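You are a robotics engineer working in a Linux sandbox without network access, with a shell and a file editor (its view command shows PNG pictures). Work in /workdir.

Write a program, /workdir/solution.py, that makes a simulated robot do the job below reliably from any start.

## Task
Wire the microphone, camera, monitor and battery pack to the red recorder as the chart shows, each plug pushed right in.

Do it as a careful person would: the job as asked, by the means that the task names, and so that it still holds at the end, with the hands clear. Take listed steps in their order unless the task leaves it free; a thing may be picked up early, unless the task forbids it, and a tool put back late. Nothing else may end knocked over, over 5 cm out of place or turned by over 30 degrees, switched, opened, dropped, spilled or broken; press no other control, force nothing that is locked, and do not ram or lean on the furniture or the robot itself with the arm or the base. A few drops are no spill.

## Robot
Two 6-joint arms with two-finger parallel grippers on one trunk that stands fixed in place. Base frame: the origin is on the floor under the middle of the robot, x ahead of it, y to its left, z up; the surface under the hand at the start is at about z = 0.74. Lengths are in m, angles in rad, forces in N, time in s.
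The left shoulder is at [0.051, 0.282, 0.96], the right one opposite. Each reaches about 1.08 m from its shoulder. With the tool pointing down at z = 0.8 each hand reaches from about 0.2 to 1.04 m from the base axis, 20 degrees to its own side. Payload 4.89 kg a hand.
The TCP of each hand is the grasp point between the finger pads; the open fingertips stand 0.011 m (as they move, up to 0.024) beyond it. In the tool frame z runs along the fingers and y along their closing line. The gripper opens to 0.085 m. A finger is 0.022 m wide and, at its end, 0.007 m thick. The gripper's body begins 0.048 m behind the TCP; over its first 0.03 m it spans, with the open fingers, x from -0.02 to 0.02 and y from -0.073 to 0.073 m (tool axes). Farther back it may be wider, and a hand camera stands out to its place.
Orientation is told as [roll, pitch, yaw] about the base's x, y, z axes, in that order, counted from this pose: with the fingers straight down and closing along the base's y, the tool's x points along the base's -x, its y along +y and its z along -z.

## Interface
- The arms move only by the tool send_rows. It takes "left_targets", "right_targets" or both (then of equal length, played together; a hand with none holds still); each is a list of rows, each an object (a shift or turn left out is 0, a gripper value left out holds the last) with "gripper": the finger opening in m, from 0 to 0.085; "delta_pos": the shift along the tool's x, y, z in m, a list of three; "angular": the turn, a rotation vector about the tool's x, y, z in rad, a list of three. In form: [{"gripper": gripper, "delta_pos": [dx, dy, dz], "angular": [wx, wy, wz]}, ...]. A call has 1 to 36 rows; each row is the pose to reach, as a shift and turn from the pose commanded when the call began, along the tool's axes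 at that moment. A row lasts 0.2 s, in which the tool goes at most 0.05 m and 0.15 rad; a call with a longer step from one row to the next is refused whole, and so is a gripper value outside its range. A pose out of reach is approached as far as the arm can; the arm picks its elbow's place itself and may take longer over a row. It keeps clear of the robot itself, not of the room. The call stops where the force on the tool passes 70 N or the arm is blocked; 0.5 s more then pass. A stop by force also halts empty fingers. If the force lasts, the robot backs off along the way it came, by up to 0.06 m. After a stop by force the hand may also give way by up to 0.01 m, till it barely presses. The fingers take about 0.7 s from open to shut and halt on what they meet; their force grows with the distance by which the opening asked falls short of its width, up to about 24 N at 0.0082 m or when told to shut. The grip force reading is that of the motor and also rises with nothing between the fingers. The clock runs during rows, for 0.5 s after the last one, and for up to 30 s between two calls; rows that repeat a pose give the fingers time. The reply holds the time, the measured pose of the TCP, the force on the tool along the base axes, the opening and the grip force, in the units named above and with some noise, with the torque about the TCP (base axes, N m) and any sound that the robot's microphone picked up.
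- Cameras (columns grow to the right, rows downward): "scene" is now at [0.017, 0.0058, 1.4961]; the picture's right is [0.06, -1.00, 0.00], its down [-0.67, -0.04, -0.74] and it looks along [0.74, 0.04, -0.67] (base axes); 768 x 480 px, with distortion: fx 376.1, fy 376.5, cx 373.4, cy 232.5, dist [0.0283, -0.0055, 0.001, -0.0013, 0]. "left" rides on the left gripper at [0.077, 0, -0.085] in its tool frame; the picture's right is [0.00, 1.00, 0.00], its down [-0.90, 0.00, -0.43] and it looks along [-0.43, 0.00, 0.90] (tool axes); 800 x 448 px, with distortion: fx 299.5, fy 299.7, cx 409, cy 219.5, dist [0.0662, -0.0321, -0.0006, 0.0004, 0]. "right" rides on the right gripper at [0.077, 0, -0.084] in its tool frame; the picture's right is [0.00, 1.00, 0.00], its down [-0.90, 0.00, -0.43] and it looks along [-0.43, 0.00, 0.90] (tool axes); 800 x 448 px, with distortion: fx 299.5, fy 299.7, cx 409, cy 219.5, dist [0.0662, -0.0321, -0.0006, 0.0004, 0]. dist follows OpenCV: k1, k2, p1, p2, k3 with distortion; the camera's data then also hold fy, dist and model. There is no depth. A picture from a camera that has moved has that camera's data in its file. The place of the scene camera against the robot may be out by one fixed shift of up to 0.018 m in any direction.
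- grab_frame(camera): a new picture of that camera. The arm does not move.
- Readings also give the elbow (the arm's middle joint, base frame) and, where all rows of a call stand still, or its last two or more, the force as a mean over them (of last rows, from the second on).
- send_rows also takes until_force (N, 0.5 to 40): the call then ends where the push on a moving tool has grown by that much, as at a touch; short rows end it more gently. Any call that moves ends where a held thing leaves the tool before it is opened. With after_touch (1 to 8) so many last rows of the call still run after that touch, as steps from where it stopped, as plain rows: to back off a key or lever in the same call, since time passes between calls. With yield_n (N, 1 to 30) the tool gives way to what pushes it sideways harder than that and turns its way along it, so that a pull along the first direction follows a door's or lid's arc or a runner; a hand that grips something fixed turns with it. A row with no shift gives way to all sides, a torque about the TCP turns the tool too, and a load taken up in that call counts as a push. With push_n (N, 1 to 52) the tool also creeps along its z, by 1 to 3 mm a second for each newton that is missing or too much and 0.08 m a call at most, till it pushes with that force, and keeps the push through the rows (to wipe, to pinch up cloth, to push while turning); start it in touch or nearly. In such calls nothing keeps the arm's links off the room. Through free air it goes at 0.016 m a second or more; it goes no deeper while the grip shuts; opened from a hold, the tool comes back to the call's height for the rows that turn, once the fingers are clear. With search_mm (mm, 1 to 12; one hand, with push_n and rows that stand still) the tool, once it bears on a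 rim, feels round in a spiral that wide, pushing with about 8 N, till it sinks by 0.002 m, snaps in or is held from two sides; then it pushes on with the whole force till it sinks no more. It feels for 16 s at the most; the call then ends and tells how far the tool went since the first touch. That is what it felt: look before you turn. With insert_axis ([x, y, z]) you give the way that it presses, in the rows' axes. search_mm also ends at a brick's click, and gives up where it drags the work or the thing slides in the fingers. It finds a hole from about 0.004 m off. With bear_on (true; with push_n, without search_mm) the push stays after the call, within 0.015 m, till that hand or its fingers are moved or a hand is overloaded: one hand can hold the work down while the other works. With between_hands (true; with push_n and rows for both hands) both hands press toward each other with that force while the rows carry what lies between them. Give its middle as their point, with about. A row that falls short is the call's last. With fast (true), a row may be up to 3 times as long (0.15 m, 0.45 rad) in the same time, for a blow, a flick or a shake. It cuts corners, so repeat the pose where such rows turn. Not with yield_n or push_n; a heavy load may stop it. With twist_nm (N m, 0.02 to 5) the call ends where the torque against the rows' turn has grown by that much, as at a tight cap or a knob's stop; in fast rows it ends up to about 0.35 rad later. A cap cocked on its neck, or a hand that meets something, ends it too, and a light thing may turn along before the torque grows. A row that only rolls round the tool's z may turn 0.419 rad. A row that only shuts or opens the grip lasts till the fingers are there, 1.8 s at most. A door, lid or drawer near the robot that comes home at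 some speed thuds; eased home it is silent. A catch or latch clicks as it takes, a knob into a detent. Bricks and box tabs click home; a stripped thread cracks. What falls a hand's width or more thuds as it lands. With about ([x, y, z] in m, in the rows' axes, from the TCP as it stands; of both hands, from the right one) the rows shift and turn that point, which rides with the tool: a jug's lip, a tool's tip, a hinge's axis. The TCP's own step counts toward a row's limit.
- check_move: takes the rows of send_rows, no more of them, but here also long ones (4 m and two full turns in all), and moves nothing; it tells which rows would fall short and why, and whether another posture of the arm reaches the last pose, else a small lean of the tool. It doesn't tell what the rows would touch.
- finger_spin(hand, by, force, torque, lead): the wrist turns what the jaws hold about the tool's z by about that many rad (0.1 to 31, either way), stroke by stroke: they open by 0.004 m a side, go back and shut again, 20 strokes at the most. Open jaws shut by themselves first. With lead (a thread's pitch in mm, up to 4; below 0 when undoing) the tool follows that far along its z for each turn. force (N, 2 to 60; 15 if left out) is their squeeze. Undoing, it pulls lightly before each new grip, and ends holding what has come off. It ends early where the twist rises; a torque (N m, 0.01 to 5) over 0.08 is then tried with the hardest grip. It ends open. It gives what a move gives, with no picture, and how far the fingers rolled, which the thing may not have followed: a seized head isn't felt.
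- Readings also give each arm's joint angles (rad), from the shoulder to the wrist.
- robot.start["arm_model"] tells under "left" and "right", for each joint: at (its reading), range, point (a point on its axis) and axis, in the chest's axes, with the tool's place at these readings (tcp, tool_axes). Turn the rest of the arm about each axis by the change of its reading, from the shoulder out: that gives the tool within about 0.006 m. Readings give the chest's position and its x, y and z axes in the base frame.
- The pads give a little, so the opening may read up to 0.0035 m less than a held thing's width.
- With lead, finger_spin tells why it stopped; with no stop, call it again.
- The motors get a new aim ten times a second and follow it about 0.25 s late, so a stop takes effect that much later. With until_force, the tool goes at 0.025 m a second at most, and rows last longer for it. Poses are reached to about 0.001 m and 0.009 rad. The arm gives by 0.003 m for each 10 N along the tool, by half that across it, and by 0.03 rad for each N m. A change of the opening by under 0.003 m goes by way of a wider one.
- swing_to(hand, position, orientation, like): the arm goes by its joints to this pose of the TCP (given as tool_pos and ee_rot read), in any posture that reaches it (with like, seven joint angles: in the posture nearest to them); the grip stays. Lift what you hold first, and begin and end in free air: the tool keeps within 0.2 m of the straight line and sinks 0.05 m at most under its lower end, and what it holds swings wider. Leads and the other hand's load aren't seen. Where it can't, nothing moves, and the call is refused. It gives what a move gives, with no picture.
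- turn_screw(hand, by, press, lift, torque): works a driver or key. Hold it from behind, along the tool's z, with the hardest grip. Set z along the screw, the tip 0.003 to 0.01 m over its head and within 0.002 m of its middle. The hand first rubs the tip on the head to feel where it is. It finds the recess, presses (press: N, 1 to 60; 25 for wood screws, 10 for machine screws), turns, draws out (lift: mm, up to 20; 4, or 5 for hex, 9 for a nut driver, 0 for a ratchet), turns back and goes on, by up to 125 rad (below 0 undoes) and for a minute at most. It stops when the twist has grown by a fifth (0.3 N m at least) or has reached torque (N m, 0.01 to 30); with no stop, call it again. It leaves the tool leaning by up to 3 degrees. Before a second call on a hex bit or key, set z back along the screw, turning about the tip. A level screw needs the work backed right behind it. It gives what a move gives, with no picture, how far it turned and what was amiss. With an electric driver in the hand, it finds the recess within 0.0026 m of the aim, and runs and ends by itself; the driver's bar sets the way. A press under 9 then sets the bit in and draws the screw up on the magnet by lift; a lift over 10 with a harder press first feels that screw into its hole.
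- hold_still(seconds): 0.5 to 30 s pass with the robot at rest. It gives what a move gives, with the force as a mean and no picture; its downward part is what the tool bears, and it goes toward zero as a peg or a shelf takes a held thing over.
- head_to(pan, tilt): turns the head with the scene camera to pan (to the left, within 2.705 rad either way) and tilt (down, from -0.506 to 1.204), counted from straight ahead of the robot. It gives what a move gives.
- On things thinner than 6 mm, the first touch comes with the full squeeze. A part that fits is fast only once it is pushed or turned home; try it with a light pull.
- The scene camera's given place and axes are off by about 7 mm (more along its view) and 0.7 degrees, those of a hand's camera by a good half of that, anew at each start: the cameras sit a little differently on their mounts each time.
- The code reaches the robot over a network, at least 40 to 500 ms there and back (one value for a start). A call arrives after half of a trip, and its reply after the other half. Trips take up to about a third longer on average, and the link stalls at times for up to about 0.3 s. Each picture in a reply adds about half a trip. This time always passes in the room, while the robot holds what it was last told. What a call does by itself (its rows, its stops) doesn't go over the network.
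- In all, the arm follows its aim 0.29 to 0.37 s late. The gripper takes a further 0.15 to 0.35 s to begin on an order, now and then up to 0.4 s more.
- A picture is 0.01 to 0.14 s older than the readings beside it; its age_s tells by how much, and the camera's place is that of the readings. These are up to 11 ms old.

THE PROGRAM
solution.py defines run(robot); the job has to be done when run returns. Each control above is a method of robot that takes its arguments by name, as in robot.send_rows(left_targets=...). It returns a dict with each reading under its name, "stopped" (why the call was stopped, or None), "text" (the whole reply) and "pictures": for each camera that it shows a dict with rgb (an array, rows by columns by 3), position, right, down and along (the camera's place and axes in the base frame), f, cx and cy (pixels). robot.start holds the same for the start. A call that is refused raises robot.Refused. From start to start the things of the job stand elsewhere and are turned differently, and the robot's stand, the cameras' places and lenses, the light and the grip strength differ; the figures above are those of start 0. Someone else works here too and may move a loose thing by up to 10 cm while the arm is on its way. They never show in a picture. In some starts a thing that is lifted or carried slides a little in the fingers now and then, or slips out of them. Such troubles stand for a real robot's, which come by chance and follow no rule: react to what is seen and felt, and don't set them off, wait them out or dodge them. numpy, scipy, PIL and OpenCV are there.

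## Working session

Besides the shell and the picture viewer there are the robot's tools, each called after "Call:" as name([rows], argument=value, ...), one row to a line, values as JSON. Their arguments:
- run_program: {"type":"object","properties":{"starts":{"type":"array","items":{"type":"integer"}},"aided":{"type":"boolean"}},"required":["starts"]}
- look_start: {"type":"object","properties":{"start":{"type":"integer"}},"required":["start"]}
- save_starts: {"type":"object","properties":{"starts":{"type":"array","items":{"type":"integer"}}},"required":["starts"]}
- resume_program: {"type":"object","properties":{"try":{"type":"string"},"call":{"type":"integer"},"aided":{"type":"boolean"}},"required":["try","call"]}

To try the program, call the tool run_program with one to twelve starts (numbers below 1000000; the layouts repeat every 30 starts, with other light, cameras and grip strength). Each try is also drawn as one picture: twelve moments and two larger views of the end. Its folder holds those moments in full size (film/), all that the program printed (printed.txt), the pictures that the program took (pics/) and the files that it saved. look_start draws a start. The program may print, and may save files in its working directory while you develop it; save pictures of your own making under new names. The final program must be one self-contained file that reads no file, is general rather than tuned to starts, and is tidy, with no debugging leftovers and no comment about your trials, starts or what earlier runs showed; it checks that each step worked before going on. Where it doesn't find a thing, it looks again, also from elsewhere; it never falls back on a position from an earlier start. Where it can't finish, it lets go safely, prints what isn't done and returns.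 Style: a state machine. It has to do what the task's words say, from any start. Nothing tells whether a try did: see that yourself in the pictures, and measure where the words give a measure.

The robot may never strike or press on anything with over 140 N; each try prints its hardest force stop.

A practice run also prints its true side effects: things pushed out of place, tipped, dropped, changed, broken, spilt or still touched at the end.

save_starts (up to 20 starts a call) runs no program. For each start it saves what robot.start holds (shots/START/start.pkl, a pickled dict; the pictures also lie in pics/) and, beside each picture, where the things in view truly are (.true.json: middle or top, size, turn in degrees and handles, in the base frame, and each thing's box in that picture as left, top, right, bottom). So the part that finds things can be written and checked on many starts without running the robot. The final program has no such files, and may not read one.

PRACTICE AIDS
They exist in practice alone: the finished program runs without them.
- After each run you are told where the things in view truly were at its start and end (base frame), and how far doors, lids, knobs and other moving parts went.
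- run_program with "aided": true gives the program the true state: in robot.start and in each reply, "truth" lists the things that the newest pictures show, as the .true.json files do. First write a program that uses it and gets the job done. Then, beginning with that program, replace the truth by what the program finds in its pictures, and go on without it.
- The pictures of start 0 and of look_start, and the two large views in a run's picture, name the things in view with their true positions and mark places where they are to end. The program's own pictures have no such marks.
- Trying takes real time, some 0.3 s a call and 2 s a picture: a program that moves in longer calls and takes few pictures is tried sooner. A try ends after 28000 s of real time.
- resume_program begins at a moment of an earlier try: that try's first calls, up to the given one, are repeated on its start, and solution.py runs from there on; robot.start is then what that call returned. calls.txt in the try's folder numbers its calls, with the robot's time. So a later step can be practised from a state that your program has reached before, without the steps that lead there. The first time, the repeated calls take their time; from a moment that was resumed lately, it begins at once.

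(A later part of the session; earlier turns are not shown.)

```bash
cd /workdir && cat src/h_job.py
```

```text
# ------------------------------------------------------------ the state machine

# Poses for taking pictures, given as PARK is.
SURVEY = [(0.68, 0.28, 1.02, 0, 0, 0), (0.78, 0.20, 1.0, 0, 0, 75), (0.80, 0.14, 1.0, -25, 0, 0),
          (0.87, 0.24, 1.0, 0, -25, -35), (0.82, 0.32, 1.0, 0, 0, -80), (0.66, 0.32, 1.0, 0, 22, -20)]
# These are counted from the chart's foot.
LOOKS = [(-0.18, 0.22, 1.01, -20, 5, 20), (-0.06, 0.30, 1.01, -5, -30, -85),
         (-0.30, 0.17, 1.02, -10, -25, -5)]
MORE_LOOKS = [(-0.04, 0.17, 1.0, -25, -30, -80), (-0.17, 0.36, 1.0, 0, -10, -50),
              (-0.27, 0.15, 1.02, -5, -15, -15)]
SETBACKS = 40      # troubles and shifts of plugs, in all
TROUBLES = 12      # in a row
SNAG_TRIES = 3
TUG, PULL_LIMIT, SQUEEZE = 3, 30, 14   # in N
LIFT = 0.016


def expect(stopped):
    if stopped:
        raise Trouble(f"a move was stopped: {stopped}")


class Job:
    """Each state is a method that does one step, checks it and returns the next state."""

    def __init__(self, robot):
        self.arms, self.rng = Arms(robot), np.random.default_rng(0)
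        self.mounts = self.scene = self.move = self.snag = None
        self.snags, self.snag_tries = [], {}
        self.held = {}        # by hand, the move whose plug is in its fingers
        self.history = []     # the moves that put no plug into its socket
        self.setbacks = 0
        self.troubles = 0     # since the last move that went well

    def run(self):
        state = self.survey
        while state and self.setbacks < SETBACKS + 4 and self.troubles < TROUBLES:
            try:
                state = state()
            except Trouble as trouble:
                print(f"{state.__name__}: {trouble}")
                self.setbacks += 1
                self.troubles += 1
                state = self.recover
        missing = self.scene.open_sockets() if self.scene else SOCKETS
        print("Not done: " + ", ".join(map(str, missing)) if missing else "All four leads are wired.")

    # ---- looking

    def arm(self, hand):
        return arm_at(hand, self.arms.pose(hand), hand_balls(self.arms.opening(hand)))

    def view(self, hand):
        pose = self.arms.pose(hand)
        view = View(hand, self.arms.picture(hand), pose, self.arms.opening(hand),
                    np.vstack([arm_at(hand, pose, np.zeros((0, 4))), self.arm(OTHER[hand])]))
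        return view.calibrate(self.mounts[hand]) if self.mounts else view

    def tour(self, stations, origin=(0, 0, 0)):
        """Take both hands through poses high over the table, with a picture at each."""
        views = []
        for hand in HANDS:
            self.shut(hand)
        for values in stations:
            aside = self.rng.uniform((-0.04, -0.02, 0), (0, 0.02, 0.02)) * (self.troubles > 1)
            paths = {hand: straight_path(self.arms.pose(hand), station(hand, values, origin + aside))
                     for hand in HANDS}
            expect(self.arms.follow(paths, settle=1))
            views += [self.view(hand) for hand in HANDS]
        return views

    def read_leads(self, views):
        """Find the leads in the views; a pop that no empty socket explains puts all plugs in doubt."""
        scene, sights = self.scene, [Sight(view, self.scene.room) for view in views]
        if scene.update(sights, self.arms.pops) < self.arms.pops:
            scene.doubted = list(scene.plugged)
        self.arms.pops = 0
        self.snags = [] if scene.plugged else [*device_snags(scene), *chart_snags(scene, sights)]

    # ---- moving

    def obstacles(self, hand, colour=None, plug=None):
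        return self.scene.obstacles(self.arm(OTHER[hand]), colour, plug)

    def travel(self, hand, goal, tool, obstacles, opening=None, tether=None):
        """Go by a clear route; among the cables go by feel, and turn back if one catches."""
        arms = self.arms
        path = find_route(hand, arms.pose(hand), goal, tool, obstacles, self.rng, tether)
        if path is None:
            raise Trouble(f"no clear way for the {hand} hand")
        near = obstacles.cable_clearance(*arm_balls(hand, path, tool)[:2]) < 0.015
        near |= path.p[:, 2] < (0.98 if tether or self.scene.plugged else 0)
        wary = maximum_filter1d(near, 13)
        limit = min(TUG + 0.5 * self.troubles, 5) if tether else TUG + self.troubles
        cuts = np.unique(np.r_[0, np.flatnonzero(np.diff(wary)), len(wary) - 1])
        for first, last in zip(cuts, cuts[1:]):
            feel = {"until_force": limit} if wary[last] else {}
            stopped = arms.follow({hand: path[first:last + 1]}, opening, settle=1, **feel)
            if stopped:
                reached = first + np.argmin(distance(path.p[first:last + 1], arms.pose(hand).p))
                arms.follow({hand: path[max(reached, 1)::-1]}, until_force=limit + 2 * arms.force(hand))
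                expect(stopped)

    def travel_empty(self, hand, goal):
        if distance(self.arms.pose(hand).p, goal.p) > 0.01:
            self.travel(hand, goal, hand_balls(self.arms.opening(hand)), self.obstacles(hand))

    def carry(self, move, goal):
        kind, other_end = LEADS[move.colour], self.scene.other_end(move.colour, move.plug)
        slack = max(kind.length - 0.08, *(distance(end.p + FINGERTIP * end.R[:, 2], other_end)
                                          for end in (goal, self.arms.pose(move.hand))))
        self.travel(move.hand, goal, carrying(move.grasp, kind),
                    self.obstacles(move.hand, move.colour), tether=(other_end, slack))
        self.check_hold(move)

    def shut(self, hand):
        """Close an empty hand; if it meets a cable, open it wide and lift it off."""
        if self.arms.opening(hand) > 0.002 and self.arms.grip(hand, 0.0) > 0.003:
            self.arms.grip(hand, 0.085)
            self.arms.shift(hand, 0.05 * UP, until_force=TUG)
            if self.arms.grip(hand, 0.0) > 0.003:
                self.arms.grip(hand, 0.05)
                raise Trouble(f"the {hand} hand is not empty")

    def back_off(self, hand):
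        """Draw an empty hand back along its fingers as far as there is room; by feel, once clear of a plug."""
        pose = self.arms.pose(hand)
        poses = pose.shifted(-np.outer(np.arange(0, 0.061, 0.01), pose.R[:, 2]))
        centres, radii, room = arm_balls(hand, poses, body_balls(self.arms.opening(hand)))
        gap = self.obstacles(hand).clearance(centres, radii)
        free = np.cumprod((room >= min(room[0], 0.003)) & (gap >= min(gap[0], 0.005) - 0.001))
        self.arms.line(hand, poses[min(free.sum() - 1, 3)], pace=0.4)
        if free.sum() > 4:
            self.arms.line(hand, poses[free.sum() - 1], until_force=TUG + 1 + self.troubles)

    def withdraw(self, hand):
        """Take an empty hand up to where it begins to look."""
        if self.arms.pose(hand).p[2] < 0.99:
            self.back_off(hand)
        self.travel_empty(hand, station(hand, LOOKS[0], level(self.scene.room.chart.p)))

    # ---- handling a plug

    def check_hold(self, move):
        if self.arms.opening(move.hand) < min(move.grasp.width, THICK) - 0.004:
            raise Trouble(f"the {move.colour} plug is not in the fingers")

    def reach_for(self, move):
        """Bring the open fingers before the plug, and see that it still lies there."""
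        hand, grasp = move.hand, move.grasp
        self.travel(hand, grasp.tool.shifted(-STAND_OFF * grasp.tool.R[:, 2]), hand_balls(grasp.opening),
                    self.obstacles(hand, move.colour, move.plug))
        self.arms.grip(hand, grasp.opening)
        plug = confirm_plug(Sight(self.view(hand), self.scene.room), move.colour, move.plug)
        if plug is None and not any(move.likeness(earlier) for earlier in self.history[-1:]):
            raise Trouble(f"the {move.colour} plug is not where it was seen")
        if plug and grasp.width > CABLE:
            grasp.tool, move.plug = plug @ move.plug.inverse() @ grasp.tool, plug

    def close_on(self, move):
        """Put the fingers round the plug and close them."""
        arms, hand, grasp = self.arms, move.hand, move.grasp
        along = grasp.tool.R[:, 2]
        expect(arms.line_exactly(hand, grasp.tool.shifted(-0.02 * along)))
        arms.line(hand, grasp.tool, until_force=5, settle=1)
        if distance(arms.pose(hand).p, grasp.tool.p) > 0.004:
            raise Trouble("the fingers met something on their way to the plug")
        shallow = abs(grasp.roll) > 0.2 or grasp.width == CABLE
        if shallow:
            arms.grip(hand, grasp.width + 0.005)
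            arms.shift(hand, -0.006 * UP, until_force=3)
        self.held[hand] = move
        for _ in range(2):
            if arms.grip(hand, 0.0) < grasp.width + 0.0007 or not shallow:
                break
            arms.grip(hand, arms.opening(hand) + 0.0035)
            arms.shift(hand, 0.005 * along, until_force=5)
        else:
            arms.grip(hand, 0.0)
        self.check_hold(move)
        if arms.opening(hand) > LEADS[move.colour].width + 0.005:
            raise Trouble(f"the fingers hold more than the {move.colour} plug")
        grasp.held = Pose((arms.pose(hand).inverse() @ move.plug).p * [1, 0, 1], grasp.held.R)

    def learn_seat(self, move):
        """Tell from the opening how a flat plug sits in the fingers."""
        grasp, width = move.grasp, self.arms.opening(move.hand)
        flat = LEADS[move.colour].width
        if abs(width - grasp.width) > 0.005:
            grasp.held = Pose(grasp.held.p, grasp.held.R @ turn(UP, np.pi / 2))
            grasp.width = flat + THICK - grasp.width
            cost, move.spin = plan_insertion(move.hand, grasp, move.socket, self.scene.room,
                                             self.obstacles(move.hand, move.colour),
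                                             self.scene.other_end(move.colour, move.plug))
            if cost > 30:
                raise Trouble(f"the {move.colour} plug sits the wrong way in the fingers")
        elif grasp.width == flat:
            askew = np.clip((width - flat) / 0.0063, 0, abs(grasp.roll)) * np.sign(grasp.roll)
            grasp.held = Pose(grasp.held.p, grasp.held.R @ turn(UP, -askew))

    def tool_for_socket(self, height):
        move = self.move
        return (self.scene.room.seated(move.socket, move.spin) @ move.grasp.held.inverse()).shifted(height * UP)

    def put_down(self, move, goal):
        self.carry(move, goal.shifted(0.02 * UP))
        self.arms.line(move.hand, goal, until_force=4)

    def release(self, hand):
        move = self.held.pop(hand)
        self.arms.grip(hand, max(self.arms.opening(hand), move.grasp.width) + 0.01)
        self.scene.guess_lead(move)

    # ---- handling a caught lead

    def plan_haul(self, hand, way, other_arm):
        """The grasp on a caught lead's plug that serves best for taking it along a way."""
        scene, colour, plug = self.scene, self.snag.colour, self.snag.ends[hand]
        haul = Haul(hand, scene.room.chart, way, scene.obstacles(other_arm, colour))
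        grasps = scene.grasps(hand, colour, plug, self.arm(OTHER[hand]), 90, FOR_SHIFTING)
        moves = [Move(hand, colour, plug, grasps[k], grasps.cost[k]) for k in np.argsort(grasps.cost)[:150:2]]
        for move in moves:
            move.cost += 0.4 * haul.plan(move)[0] + 3 * sum(move.likeness(earlier) for earlier in self.history)
        if least_cost(moves) > HOPELESS:
            raise Trouble(f"the caught {colour} lead is out of reach")
        return cheapest(moves)

    def chart_hold(self, pulling_arm):
        """Where the free hand can hold the chart, clear of the way that the other hand will take."""
        chart, hand = self.scene.room.chart, self.snag.hand
        way = np.insert(way_points(chart, hand, self.snag.peeling(chart)[0])[0], 3, 0.01, axis=1)
        return plan_hold(OTHER[hand], chart, self.scene.obstacles(np.vstack([pulling_arm, way])))

    def drag(self, move, way, caught=np.inf):
        """Take a held plug along a way in short steps, until it runs free beyond a caught length."""
        arms, hand, chart = self.arms, move.hand, self.scene.room.chart
        haul = Haul(hand, chart, way, self.obstacles(hand, move.colour))
        for pose, place in zip(haul.plan(move)[1], haul.places):
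            expect(arms.line(hand, pose, pace=0.35))
            self.check_hold(move)
            if arms.force(hand) > PULL_LIMIT:
                raise Trouble(f"the {move.colour} lead is stuck fast")
            if np.hypot(*chart.local(place)[1:]) > caught + 0.05 and arms.force(hand) < 2.5:
                break

    def move_both(self, step, opening=None):
        """Take both hands slowly from their poses to what a function makes of each."""
        poses = {hand: self.arms.pose(hand) for hand in HANDS}
        paths = {hand: straight_path(pose, step(hand, pose)) for hand, pose in poses.items()}
        return self.arms.follow(paths, opening, pace=0.15)

    # ---- the states

    def survey(self):
        """Calibrate the cameras and find the devices, the chart and the leads."""
        self.mounts = self.scene = None
        views = self.tour(SURVEY)
        self.mounts, features = find_mounts(views)
        views = [view.calibrate(self.mounts[view.hand]) for view in views]
        devices = {name: locate(views, name, on_table(0.83, -0.03, -np.pi / 2), (0.55, 0.2))
                   for name in FACE}
        self.scene = Scene(Room(find_chart(views, features, devices["recorder"]), devices))
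        self.read_leads(views)
        return self.choose if self.scene.all_seen() else self.look

    def look(self):
        """Find the devices, the cables and the loose plugs as they are now."""
        room, views = self.scene.room, []
        for stations in (LOOKS, MORE_LOOKS):
            views += self.tour(stations, level(room.chart.p))
            for name, pose in room.devices.items():
                room.devices[name] = locate(views, name, pose, (0.13, 0.13))
            self.read_leads(views)
            if self.scene.all_seen():
                break
        return self.choose

    def choose(self):
        """Pick the next plug, the hand for it and the way to hold it."""
        scene = self.scene
        self.move = self.snag = None
        if self.setbacks >= SETBACKS:
            return self.finish
        while scene.doubted and not self.move:
            socket = scene.doubted.pop()
            self.move = scene.plan_press(socket) if socket in scene.plugged else None
        if self.move:
            return self.press_again
        if not scene.open_sockets():
            return self.finish
        for snag in self.snags:
            tries = self.snag_tries.get((snag.colour, snag.thing), 0)
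            if tries < SNAG_TRIES:
                self.snag, self.snag_tries[snag.colour, snag.thing] = snag, tries + 1
                return self.take_caught if snag.thing == "chart" else self.clasp_device
        self.move = scene.plan(self.history)
        return self.take

    def take(self):
        """Take the plug and lift it."""
        move = self.move
        self.travel_empty(OTHER[move.hand], station(OTHER[move.hand], PARK))
        self.reach_for(move)
        self.close_on(move)
        expect(self.arms.shift(move.hand, 0.03 * UP, pace=0.4))
        self.check_hold(move)
        if not move.socket:
            return self.lay_down
        if LEADS[move.colour].flat:
            self.learn_seat(move)
        return self.aim

    def aim(self):
        """Carry the plug over its socket, and see from close by where the socket is."""
        move, room = self.move, self.scene.room
        name = move.socket.device
        self.carry(move, self.tool_for_socket(HOVER))
        pose, fit = find_device([self.view(move.hand)], name, room.devices[name], (0.13, 0.13))
        if fit > SURE_FIT[name]:
            before, room.devices[name] = room.mouth(move.socket), pose
            if distance(room.mouth(move.socket).p, before.p) > 0.015:
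                raise Trouble(f"the {name} has moved")
        return self.insert

    def insert(self):
        """Feel the plug into its socket and push until it snaps home."""
        arms, move = self.arms, self.move
        above = self.tool_for_socket(LEADS[move.colour].tip + 0.008)
        expect(arms.line(move.hand, above, until_force=TUG + 2 + self.troubles))
        for search in (4, 6):
            expect(arms.line_exactly(move.hand, above, pace=0.6))
            for push in (16, 20):
                if arms.feel_down(move.hand, push, search):
                    self.scene.plugged[move.socket] = move.spin
                    return self.let_go
                self.check_hold(move)
            pops = arms.pops
            arms.shift(move.hand, (above.p[2] + 0.005 - arms.pose(move.hand).p[2]) * UP, pace=0.3)
            arms.pops = pops
        raise Trouble(f"the {move.socket} did not go in")

    def press_again(self):
        """Take hold of a plug that may have come loose in its socket, and push it home."""
        move = self.move
        self.travel_empty(OTHER[move.hand], station(OTHER[move.hand], PARK))
        self.reach_for(move)
        self.close_on(move)
        if self.arms.feel_down(move.hand, 16, 2):
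            self.scene.doubted = []
        return self.let_go

    def lay_down(self):
        """Put the held plug on the table at the spot that was chosen for it."""
        move = self.move
        self.put_down(move, laying(move.grasp, move.plug, move.spot))
        self.history.append(move)
        self.setbacks += 1
        return self.let_go

    def let_go(self):
        """Open the fingers and draw the hand back and up."""
        hand, self.move, self.troubles = self.move.hand, None, 0
        self.release(hand)
        self.withdraw(hand)
        return self.survey if self.snag else self.look

    def take_caught(self):
        """Take the plug by which a lead is to be drawn out from under the chart."""
        hand, other = self.snag.hand, OTHER[self.snag.hand]
        self.travel_empty(other, station(other, PARK))
        holding_arm = arm_at(other, self.chart_hold(parked_arm(hand)), hand_balls(0))
        self.move = move = self.plan_haul(hand, self.snag.peeling(self.scene.room.chart)[0], holding_arm)
        move.spot = spot_before_chart(move, self.scene.room.chart, self.obstacles(hand, move.colour))
        self.reach_for(move)
        self.close_on(move)
        move.grasp.tool = self.arms.pose(hand).shifted(0.001 * UP)
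        self.arms.line(hand, move.grasp.tool)
        return self.lead_round if self.snag.both_ends else self.hold_chart

    def lead_round(self):
        """While one hand anchors its end, the other works the far end out along the chart's foot."""
        arms, snag, chart = self.arms, self.snag, self.scene.room.chart
        hand = OTHER[snag.hand]
        far = self.plan_haul(hand, ALONG_FOOT, self.arm(snag.hand))
        self.reach_for(far)
        self.close_on(far)
        slack = abs(chart.local(self.move.plug.p)[0]) - CHART_WIDTH / 2 - 0.022
        arms.shift(snag.hand, SIDE[snag.hand] * slack * chart.R[:, 0], until_force=3)
        self.drag(far, ALONG_FOOT)
        self.release(hand)
        self.back_off(hand)
        return self.hold_chart

    def hold_chart(self):
        """Set the free hand's shut fingers on the chart, so that it stays where it is."""
        arms, hand = self.arms, OTHER[self.snag.hand]
        hold = self.chart_hold(self.arm(self.snag.hand))
        along = hold.R[:, 2]
        self.travel_empty(hand, hold.shifted(-0.04 * along))
        self.shut(hand)
        if not arms.line(hand, hold.shifted(0.012 * along), until_force=6) and arms.force(hand) < 2:
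            raise Trouble("the chart was not felt")
        return self.draw_out

    def draw_out(self):
        """Peel the lead out from under the chart, which the other hand holds."""
        move, other = self.move, OTHER[self.move.hand]
        self.arms.line(move.hand, move.grasp.tool, pace=0.4)
        self.drag(move, *self.snag.peeling(self.scene.room.chart))
        if self.arms.force(move.hand) > 4:
            raise Trouble(f"the {move.colour} lead is still caught")
        self.snag_tries[move.colour, "chart"] = SNAG_TRIES
        self.scene.cables[move.colour] = np.zeros((0, 3))
        self.back_off(other)
        self.travel_empty(other, station(other, PARK))
        return self.lay_down

    def clasp_device(self):
        """Squeeze the device that stands on a lead between the fingertips of both hands."""
        arms, name = self.arms, self.snag.thing
        place = self.scene.room.devices[name]
        inward = {hand: SIDE[hand] * place.R[:, 0] for hand in HANDS}
        for hand in HANDS:
            tool = place @ plan_clasp(hand, self.scene, name, (place, clear_place(self.scene, self.snag)),
                                      self.arm(OTHER[hand]))
            beside = tool.shifted(-0.004 * inward[hand])
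            self.travel(hand, beside.shifted(-0.04 * tool.R[:, 2]), hand_balls(CLASP), self.obstacles(hand), CLASP)
            expect(arms.line(hand, beside, until_force=6))
        for _ in range(14):
            expect(self.move_both(lambda hand, pose: pose.shifted(0.0012 * inward[hand])))
            if min(arms.force(hand) for hand in HANDS) > SQUEEZE:
                return self.lift_off
        raise Trouble(f"the {name} was not felt")

    def lift_off(self):
        """Lift the clasped device off the lead and set it down clear of it."""
        devices, name = self.scene.room.devices, self.snag.thing
        goal = clear_place(self.scene, self.snag)
        expect(self.move_both(lambda hand, pose: pose.shifted(LIFT * UP)))
        expect(self.move_both(lambda hand, pose: goal @ devices[name].inverse() @ pose))
        devices[name] = goal
        expect(self.move_both(lambda hand, pose: pose.shifted(-LIFT * UP)))
        self.move_both(lambda hand, pose: pose.shifted(-0.008 * SIDE[hand] * goal.R[:, 0]), CLASP + 0.006)
        for hand in HANDS:
            self.withdraw(hand)
        return self.survey

    def recover(self):
        """After trouble: put back what is held, get clear and look anew."""
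        arms = self.arms
        if self.move:
            self.history.append(self.move)
        self.move = None
        if not self.scene:
            return self.survey
        for hand, move in reversed(list(self.held.items())):
            if arms.opening(hand) > 0.002 and distance(arms.pose(hand).p, move.grasp.tool.p) > 0.005:
                try:
                    self.put_down(move, move.grasp.tool)
                except Trouble:
                    arms.shift(hand, (TABLE - arms.pose(hand).p[2]) * UP, until_force=4)
            self.release(hand)
        for hand in sorted(HANDS, key=lambda hand: -arms.pose(hand).p[2]):
            self.withdraw(hand)
        return self.survey if self.snag else self.look

    def finish(self):
        """Take both hands clear; a plug that pops meanwhile is seen to."""
        for hand in HANDS:
            self.travel_empty(hand, station(hand, PARK))
        return self.look if self.arms.pops and self.setbacks < SETBACKS else None


def run(robot):
    Job(robot).run()
```

```bash
cd /workdir && cat src/g3_snags.py src/g1_plan.py
```

```text
# ------------------------------------------------------ leads that are caught

# Ways for a held plug: ahead and outward from the middle of the chart's foot, height over
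# the table, and the plug's heading in degrees from outward round toward the robot.
ROUND_CORNER = [(-0.012, 0.25, 0.002, 20), (-0.026, 0.236, 0.010, 50), (-0.034, 0.218, 0.016, 80),
                (-0.036, 0.198, 0.018, 105)]
ALONG_FOOT = [(-0.015, 0.25, 0, 25), (-0.032, 0.225, 0, 70), (-0.034, 0.195, 0, 105), (-0.032, 0.16, 0, 125),
              (-0.03, 0.12, 0.01, 135), (-0.03, 0.06, 0.01, 135), (-0.03, 0.18, 0.004, 45)]
LED_ROUND = 0.135   # how far out the lead enters the chart after its plug has gone along the foot
LEANS, ROLLS = np.radians(range(-60, 61, 10)), np.radians(range(-165, 166, 15))
CLASP = 0.04        # the opening of fingers that carry a device between them


@dataclass
class Snag:
    """A lead that is caught under a device, or in the chart; the dicts go by the hand on each side."""
    colour: str
    thing: str
    ends: dict             # the plug
    entries: dict = None   # how far out from the chart's middle the lead goes in
    free: dict = None      # the length of the lead from the plug to there

    @property
    def both_ends(self):
        return min(self.entries.values()) > CHART_WIDTH / 2 - 0.045

    @property
    def hand(self):
        """The hand that is to peel the lead out of the chart."""
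        return "left" if self.both_ends else max(self.entries, key=self.entries.get)

    def peeling(self, chart):
        """A way that keeps the lead square to the chart's foot, and the length that is free at its end."""
        hand, plug = self.hand, self.ends[self.hand]
        entry, far_entry = self.entries[hand], LED_ROUND if self.both_ends else self.entries[OTHER[hand]]
        u, ahead, height = chart.local(plug.p)
        x, y, _ = plug.R[:, 2] @ chart.R
        heading = np.degrees(np.arctan2(SIDE[hand] * -x, -y))
        way = [(min(ahead, -0.025), -SIDE[hand] * u, height + 0.015, 90 - heading)]
        if entry > CHART_WIDTH / 2 - 0.02 and ahead > -0.03:
            way = ROUND_CORNER
        lengths = np.arange(self.free[hand] + 0.015, LEADS[self.colour].length + 0.02, 0.022)
        angles = np.interp(lengths, (0.05, 0.4), (108, 83))
        heights = np.minimum(0.42 * lengths, 0.095)
        reach = np.sqrt(lengths ** 2 - heights ** 2)
        outs = entry + self.free[hand] - lengths + reach * np.cos(np.radians(angles))
        line = np.column_stack([0.005 - reach * np.sin(np.radians(angles)), np.maximum(outs, -0.11), heights, angles])
        return np.vstack([way, line]), self.free[hand] + entry + far_entry


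def ends_of(plugs):
    return dict(zip(HANDS, sorted(plugs, key=lambda plug: -plug.p[1])))


def depth_under(name, poses, places):
    """How far the deepest of some places lies inside a device's footprint; below 0 if outside."""
    _, half_u, _, half_v, _ = SOLIDS[name][0]
    u, v, _ = np.moveaxis(poses.inverse().points(places), -1, 0)
    return np.minimum(half_u - np.abs(u), half_v - np.abs(v)).max(-1)


def device_snags(scene):
    """Leads that lie straight, and yet across a device's footprint."""
    for colour, plugs in scene.loose.items():
        if len(plugs) == 2 and distance(plugs[0].p, plugs[1].p) > LEADS[colour].length + 0.02:
            for name, pose in scene.room.devices.items():
                if depth_under(name, pose, np.linspace(plugs[0].p, plugs[1].p, 100)) > 0.012:
                    yield Snag(colour, name, ends_of(plugs))


def along_foot(sights, chart, colour):
    """Places on the table close before the chart where a lead's colour is seen."""
    strip, shape = chart @ Pose(np.array([-CHART_WIDTH / 2, -0.02, 0.002]), np.eye(3)), (420, 24)
    tints, weights = 0, 1e-3
    for sight in sights:
        laid, weight = sight.view.on_plane(sight.tints[colour] / TINT_UNIT, strip, 0.001, shape)
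        free, depth = lay(sight.depth, sight.view.homography(strip, 0.001), shape, cv2.INTER_NEAREST)
        tints, weights = tints + laid * weight * (depth < free), weights + weight * (depth < free)
    j, i = np.nonzero(tints / weights > 0.6)
    return strip.points(0.001 * np.column_stack([i, j, 0 * i]))


def chart_snags(scene, sights):
    """Leads that can be followed from both plugs to the chart, and no further."""
    chart, half = scene.room.chart, CHART_WIDTH / 2
    for colour, plugs in scene.loose.items():
        if len(plugs) < 2:
            continue
        ends = ends_of(plugs)
        seen = np.vstack([scene.cables[colour], along_foot(sights, chart, colour)])
        _, ahead, height = chart.local(seen).T
        seen = seen[(ahead < -0.08) | (height < 0.012)]   # the views agree on much that is not there
        places = np.vstack([[ends[hand].p for hand in HANDS], 0.004 * np.unique(np.round(seen / 0.004), axis=0)])
        tree = cKDTree(places)
        lengths = dijkstra(tree.sparse_distance_matrix(tree, 0.022), indices=[0, 1])
        last = np.argmax(np.nan_to_num(lengths, posinf=0), 1)
        u, ahead, _ = chart.local(places[last]).T
        outs = u * [-1, 1]
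        if np.isinf(lengths[0, 1]) and ahead.min() > -0.015 and outs.max() < half + 0.05 and outs.sum() > 0.02:
            entries = np.minimum(outs, half)
            free = lengths[[0, 1], last] + outs - entries
            yield Snag(colour, "chart", ends, dict(zip(HANDS, entries)), dict(zip(HANDS, free)))


def way_points(chart, hand, way):
    """Places and headings along a way, in the base frame and at short steps."""
    way = np.array(way, float)
    steps = np.maximum(distance(way[1:, :3], way[:-1, :3]) / 0.035, np.abs(np.diff(way[:, 3])) / 32)
    legs = [np.linspace(a, b, int(count) + 2)[1:] for a, b, count in zip(way, way[1:], steps)]
    ahead, out, height, heading = np.vstack([way[0], *legs]).T
    heading = np.radians(heading)
    return (chart.points(np.column_stack([-SIDE[hand] * out, ahead, height + 0.002])),
            np.column_stack([-SIDE[hand] * np.cos(heading), -np.sin(heading), 0 * heading]) @ chart.R.T)


def turning_cost(angles):
    return 2 * angles ** 2 + 6 * angles ** 4


class Haul:
    """Every lean and wrist roll that a hand may have while its fingertips follow a way."""

    def __init__(self, hand, chart, way, obstacles):
        self.hand, self.angles = hand, combinations(LEANS, LEANS, ROLLS).T
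        self.places, headings = way_points(chart, hand, way)
        self.stages, fingers = [], leaning_direction(self.angles[:, :2])
        for place, heading in zip(self.places, headings):
            poses = from_coordinates(hand, np.column_stack([place - FINGERTIP * fingers, self.angles]))
            poses = poses.shifted(np.outer(fingertip_drop(poses.R, THICK), UP))
            centres, radii, room = arm_balls(hand, poses, body_balls(THICK))
            cost = nearness(obstacles.clearance(centres, radii) - 0.008, 0.006) + nearness(room - 0.004, 0.002)
            self.stages.append((poses, cost, heading, place[2] - TABLE))

    def plan(self, move):
        """The cost of taking a held plug along the way, and the best tool poses for it."""
        values, later = [], np.zeros((len(LEANS), len(LEANS), len(ROLLS)))
        for poses, cost, heading, height in reversed(self.stages):
            plug = poses.R @ move.grasp.held.R
            slope, twist = np.abs(plug[:, 2, 2]), 1 - plug[:, 2] @ move.plug.R[2]
            # Close to the chart little cable is free to bend, so that the heading counts most there.
            cost = cost + (12 if height < 0.03 else 2) * (1 - plug[..., 2] @ heading) + twist
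            cost += 300 * np.maximum(0.028 * slope - 0.004 - height, 0)
            later = cost.reshape(later.shape) + later
            values.insert(0, later.ravel())
            for axis, angles in enumerate((LEANS, LEANS, ROLLS)):
                turns = turning_cost(np.subtract.outer(angles, angles))
                later = np.moveaxis((np.moveaxis(later, axis, -1)[..., None, :] + turns).min(-1), -1, axis)
        angles, totals, path = to_coordinates(self.hand, move.grasp.tool)[3:], [], []
        for value, (poses, *_) in zip(values, self.stages):
            value = value + turning_cost(self.angles - angles).sum(1)
            angles = self.angles[np.argmin(value)]
            totals.append(value.min())
            path.append(poses[np.argmin(value)])
        return totals[0], path


def plan_hold(hand, chart, obstacles):
    """A pose for the shut fingers low on the chart's face, leaning away from the other hand."""
    across, lean, bearing, roll = combinations(np.arange(0, 0.115, 0.014), np.radians(range(25, 61, 5)),
                                               np.radians(range(-10, 71, 10)), np.arange(4) * np.pi / 2)
    places = chart_panel(chart).points(np.column_stack([-SIDE[hand] * across, 0 * across + 0.045, 0 * across]))
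    z = leaning_direction(np.column_stack([np.cos(bearing), -SIDE[hand] * np.sin(bearing)]) * lean[:, None])
    poses = Pose(places - FINGERTIP * z, frame(z, -AHEAD) @ turn(UP, roll))
    cost = 20 * np.abs(across - 0.06) + z[:, 2] + 2 * np.abs(z[:, 1] + 0.4 * SIDE[hand])
    cost += pose_cost(hand, poses, body_balls(0), obstacles)
    cost += HOPELESS * (arm_balls(hand, poses.shifted(0.015 * z), body_balls(0))[2] < 0.003)
    if cost.min() > HOPELESS:
        raise Trouble(f"the {hand} hand finds no place to hold the chart")
    return poses[np.argmin(cost)]


def spot_before_chart(move, chart, obstacles):
    """Where to lay a freed plug: well out, so that its lead lies straight along the chart's foot."""
    out, ahead = combinations(np.arange(0.22, 0.33, 0.01), (-0.012, -0.018, -0.024, -0.03))
    spots = chart @ Pose(np.column_stack([-SIDE[move.hand] * out, ahead, 0 * out + THICK / 2]),
                         frame(-SIDE[move.hand] * AHEAD, UP))
    cost = 40 * np.abs(out - abs(chart.local(move.plug.p)[0]) - 0.02) + 40 * np.abs(ahead + 0.018)
    cost += pose_cost(move.hand, laying(move.grasp, move.plug, spots), body_balls(0.022), obstacles)
    cost += nearness(obstacles.clearance(spots.points([(0, 0, 0), (0, 0, 0.02)]), 0.016, table=False), 0.003)
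    return spots.shifted(0)[np.argmin(cost)]


def clear_place(scene, snag):
    """A pose, little shifted and turned, at which a device stands clear of all leads."""
    du, dv, yaw = combinations(np.arange(-0.02, 0.021, 0.005), np.arange(-0.046, 0.047, 0.002),
                               np.radians(range(-24, 25, 3)))
    poses = scene.room.devices[snag.thing] @ Pose(np.column_stack([du, dv, 0 * du]), turn(UP, yaw))
    places = [np.linspace(*(plug.p for plug in plugs), 60) for plugs in scene.loose.values() if len(plugs) == 2]
    for name, pose in scene.room.devices.items():
        if name != snag.thing:
            u0, u1, v0, v1, _ = SOLIDS[name][0]
            corners = pose.points([(u0 - 0.02, v0, 0), (u1 + 0.02, v0, 0), (u1 + 0.02, v1, 0), (u0 - 0.02, v1, 0)])
            places += list(np.linspace(corners, np.roll(corners, 1, 0), 10))
    gap = -depth_under(snag.thing, poses, np.vstack(places))
    cost = nearness(gap - 0.011, 0.004) + (np.hypot(du, dv) / 0.042) ** 8 + (yaw / 0.4) ** 4
    return poses[np.argmin(cost)]


def plan_clasp(hand, scene, name, places, other_arm):
    """A tool pose in a device's axes, with both fingertips on its end, that suits some places of it."""
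    _, half_u, _, _, top = SOLIDS[name][0]
    lean, tilt, flip = combinations(np.radians(range(20, 61, 5)), np.radians(range(-30, 31, 10)), (0, np.pi))
    R = turn(AHEAD, tilt) @ turn(LEFT, -SIDE[hand] * lean) @ turn(UP, flip) @ FINGERS_DOWN
    edge = np.array([-SIDE[hand] * half_u, 0, top - 0.007]) - np.outer(np.abs(R[:, 2, 1]), UP) * CLASP / 2
    tool = Pose(edge - 0.011 * R[..., 0] * np.sign(SIDE[hand] * R[:, :1, 0]) - FINGERTIP * R[..., 2], R)
    cost = 3 * np.abs(lean - 0.6) + 4 * np.abs(tilt)
    for place in places:
        room = Room(scene.room.chart, {**scene.room.devices, name: place})
        obstacles = replace(scene, room=room).obstacles(other_arm)
        beside = place @ tool.shifted(-0.004 * SIDE[hand] * AHEAD)
        cost += pose_cost(hand, beside, body_balls(CLASP), obstacles)
        cost += nearness(obstacles.clearance(beside.points(finger_balls(CLASP)[:, :3]), 0.004), 0.002)
    if cost.min() > HOPELESS:
        raise Trouble(f"the {hand} hand cannot get at the {name}")
    return tool[np.argmin(cost)]
# ----------------------------------------------------------------------- grasps

HOVER, STAND_OFF = 0.07, 0.035
HOPELESS = 100
# The pitch is the angle from the plug's axis to the fingers.  A plug that is to be
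# wired must sit square in the pads, and the hand must clear the socket's device.
FOR_WIRING = dict(pitches=range(25, 96, 10), yaws=range(-20, 21, 10), rolls=range(-12, 13, 6), flips=(0, 1))
FOR_SHIFTING = dict(pitches=range(40, 131, 10), yaws=(-20, -10, 0, 10, 20),
                    rolls=range(-30, 31, 6), flips=(0, 1))
FOR_PINCHING = dict(pitches=range(60, 121, 15), yaws=(-15, 0, 15), rolls=(-10, 0, 10), flips=(0, 1))


@dataclass
class Grasp:
    """One way, or a stack of ways, to take a plug."""
    tool: Pose      # where the fingers close
    held: Pose      # the plug in tool axes once the pads have squared it up
    width: float    # what the fingers close on
    opening: float  # of the fingers before that
    roll: float     # of the fingers about the plug, as they close
    cost: float

    def __getitem__(self, index):
        return Grasp(*(value[index] for value in vars(self).values()))

    def best(self):
        return self[np.argmin(self.cost)]


def fingertip_drop(R, opening):
    """How far the fingers' lowest corner lies below the middle between their ends."""
    return 0.011 * np.abs(R[..., 2, 0]) + (opening / 2 + 0.007) * np.abs(R[..., 2, 1])


def pose_cost(hand, poses, tool, obstacles):
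    """A cost that is small where the hand is within reach and well clear of everything."""
    centres, radii, room = arm_balls(hand, poses, tool)
    gap = obstacles.clearance(centres, radii)
    return (4 * nearness(gap, 0.006) + 4 * nearness(room, 0.004) + HOPELESS * ((gap < 0) | (room < 0.002))
            + 4 * pressing(obstacles.cable_clearance(centres, radii), 0.008))


def grasp_options(hand, plug, widths, obstacles, best_pitch, pitches, yaws, rolls, flips):
    """Grasps across a plug, whose widths are given along its y and its x."""
    quarter, *angles, flip = combinations(range(4), pitches, yaws, rolls, flips)
    sides = plug.R @ turn(UP, quarter * np.pi / 2)
    usable = (sides[:, 2, 0] > -0.3) & (np.abs(sides[:, 2, 1]) < 0.75)
    quarter, flip, sides = quarter[usable], flip[usable], sides[usable]
    pitch, yaw, roll = np.radians(angles)[:, usable]
    leaning = turn(LEFT, -pitch) @ turn(UP, flip * np.pi)
    R = sides @ turn(AHEAD, yaw) @ turn(UP, roll) @ leaning
    width = np.where(quarter % 2, widths[1], widths[0])
    opening = width + 0.009 + 0.002 * np.round((0.02 * np.abs(yaw) + 0.008 * np.abs(roll)) / 0.002)
    tips = plug.p + (sides @ np.column_stack([0.011 * np.abs(np.cos(pitch)) - 0.0055, 0 * pitch,
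                                              0.003 * np.cos(pitch)])[..., None])[..., 0]
    lift = np.maximum(TABLE + 0.001 + fingertip_drop(R, opening) - tips[:, 2], 0)
    tool = Pose(tips + np.outer(lift, UP) - FINGERTIP * R[..., 2], R)
    centre = (tool.inverse() @ plug).p * [1, 0, 1]
    held = Pose(centre, np.swapaxes(leaning, 1, 2) @ turn(UP, -quarter * np.pi / 2))
    cost = (np.abs(np.degrees(pitch) - best_pitch) / 12 + (yaw / 0.16) ** 2 + (roll / 0.13) ** 2
            + HOPELESS * (lift > 0.013) + flip)
    for size in np.unique(opening):
        these = opening == size
        fingers = np.vstack([finger_balls(size) - [0, 0, back, 0] for back in (0, 0.007, 0.02)])
        fingers = tool[these].points(fingers[:, :3]), fingers[:, 3]
        gap = obstacles.clearance(*fingers, table=False)
        cost[these] += 30 * nearness(gap, 0.0015) + HOPELESS * (gap < 0)
        cost[these] += 10 * ramp(obstacles.cable_clearance(*fingers), 0.0, -0.005)
        between = tool[these].points([(0, 0, z) for z in (-0.04, -0.02, 0)])
        cost[these] += 20 * ramp(obstacles.cable_clearance(between, size / 2), 0.002, -0.003)
        cost[these] += pose_cost(hand, tool[these], body_balls(size), obstacles)
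        cost[these] += pose_cost(hand, tool[these].shifted(-STAND_OFF * R[these, :, 2]),
                                 hand_balls(size), obstacles) / 4
    return Grasp(tool, held, width, opening, roll, cost)


def pinch_options(hand, plug, cable, obstacles):
    """For each of some places on the cable behind a plug, the best grasp on the cable there."""
    grasps = [grasp_options(hand, place, (CABLE, CABLE), obstacles, 90, **FOR_PINCHING).best()
              for place in trace_cable(cable, plug)]
    return [replace(grasp, held=grasp.tool.inverse() @ plug,
                    cost=grasp.cost + 6 + 50 * distance(grasp.tool.p, plug.p)) for grasp in grasps]


def carrying(grasp, kind):
    """Balls for the hand with a plug in it; one that is held by its cable dangles and gives way."""
    plug = [placed(grasp.held, plug_balls(kind))] if grasp.width > CABLE else []
    return np.vstack([hand_balls(grasp.width), *plug])


def wrist_roll(hand, poses):
    return Posture(hand, poses.p, poses.R[..., 2]).roll_of(poses.R)


def plan_insertion(hand, grasp, socket, room, obstacles, other_end):
    """The best way round for a held plug to sit in a socket: its cost and the plug's turn."""
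    spins = np.radians((0, 180) if LEADS[socket.colour].flat else range(0, 360, 15))
    tool = room.seated(socket, spins) @ grasp.held.inverse()
    opening = grasp.width + 0.009
    fingers = tool.points(finger_balls(opening)[:, :3]), finger_balls(opening)[:, 3]
    cost = pose_cost(hand, tool, body_balls(opening), obstacles)
    cost += 4 * nearness(obstacles.clearance(*fingers), 0.002)
    cost += pose_cost(hand, tool.shifted(HOVER * UP), hand_balls(opening), obstacles) / 2
    cost += 0.6 * np.abs(wrist_roll(hand, tool) - wrist_roll(hand, stack([grasp.tool])))
    # The cable should fall away from the hand, not over it.
    away = unit(level(other_end - room.mouth(socket).p))
    arches = other_end[2] > TABLE + 0.03
    cost += (12 if arches else 3) * ramp(-level(tool.R[..., 2]) @ away / 0.7, -0.5, 1) ** 2
    return cost.min(), spins[np.argmin(cost)]


def laying(grasp, plug, spots):
    """Tool poses that put a plug, taken with this grasp, down at the spots."""
    R = spots.R @ frame(plug.R[:, 2], UP + 1e-6 * AHEAD).T @ grasp.tool.R
    tool = Pose(spots.p - (R @ grasp.held.p[:, None])[..., 0], R)
    tips = tool.p + FINGERTIP * R[..., 2]
    lift = np.maximum(TABLE + 0.002 + fingertip_drop(R, grasp.opening) - tips[..., 2], 0.001)
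    return tool.shifted(lift[..., None] * UP)
```

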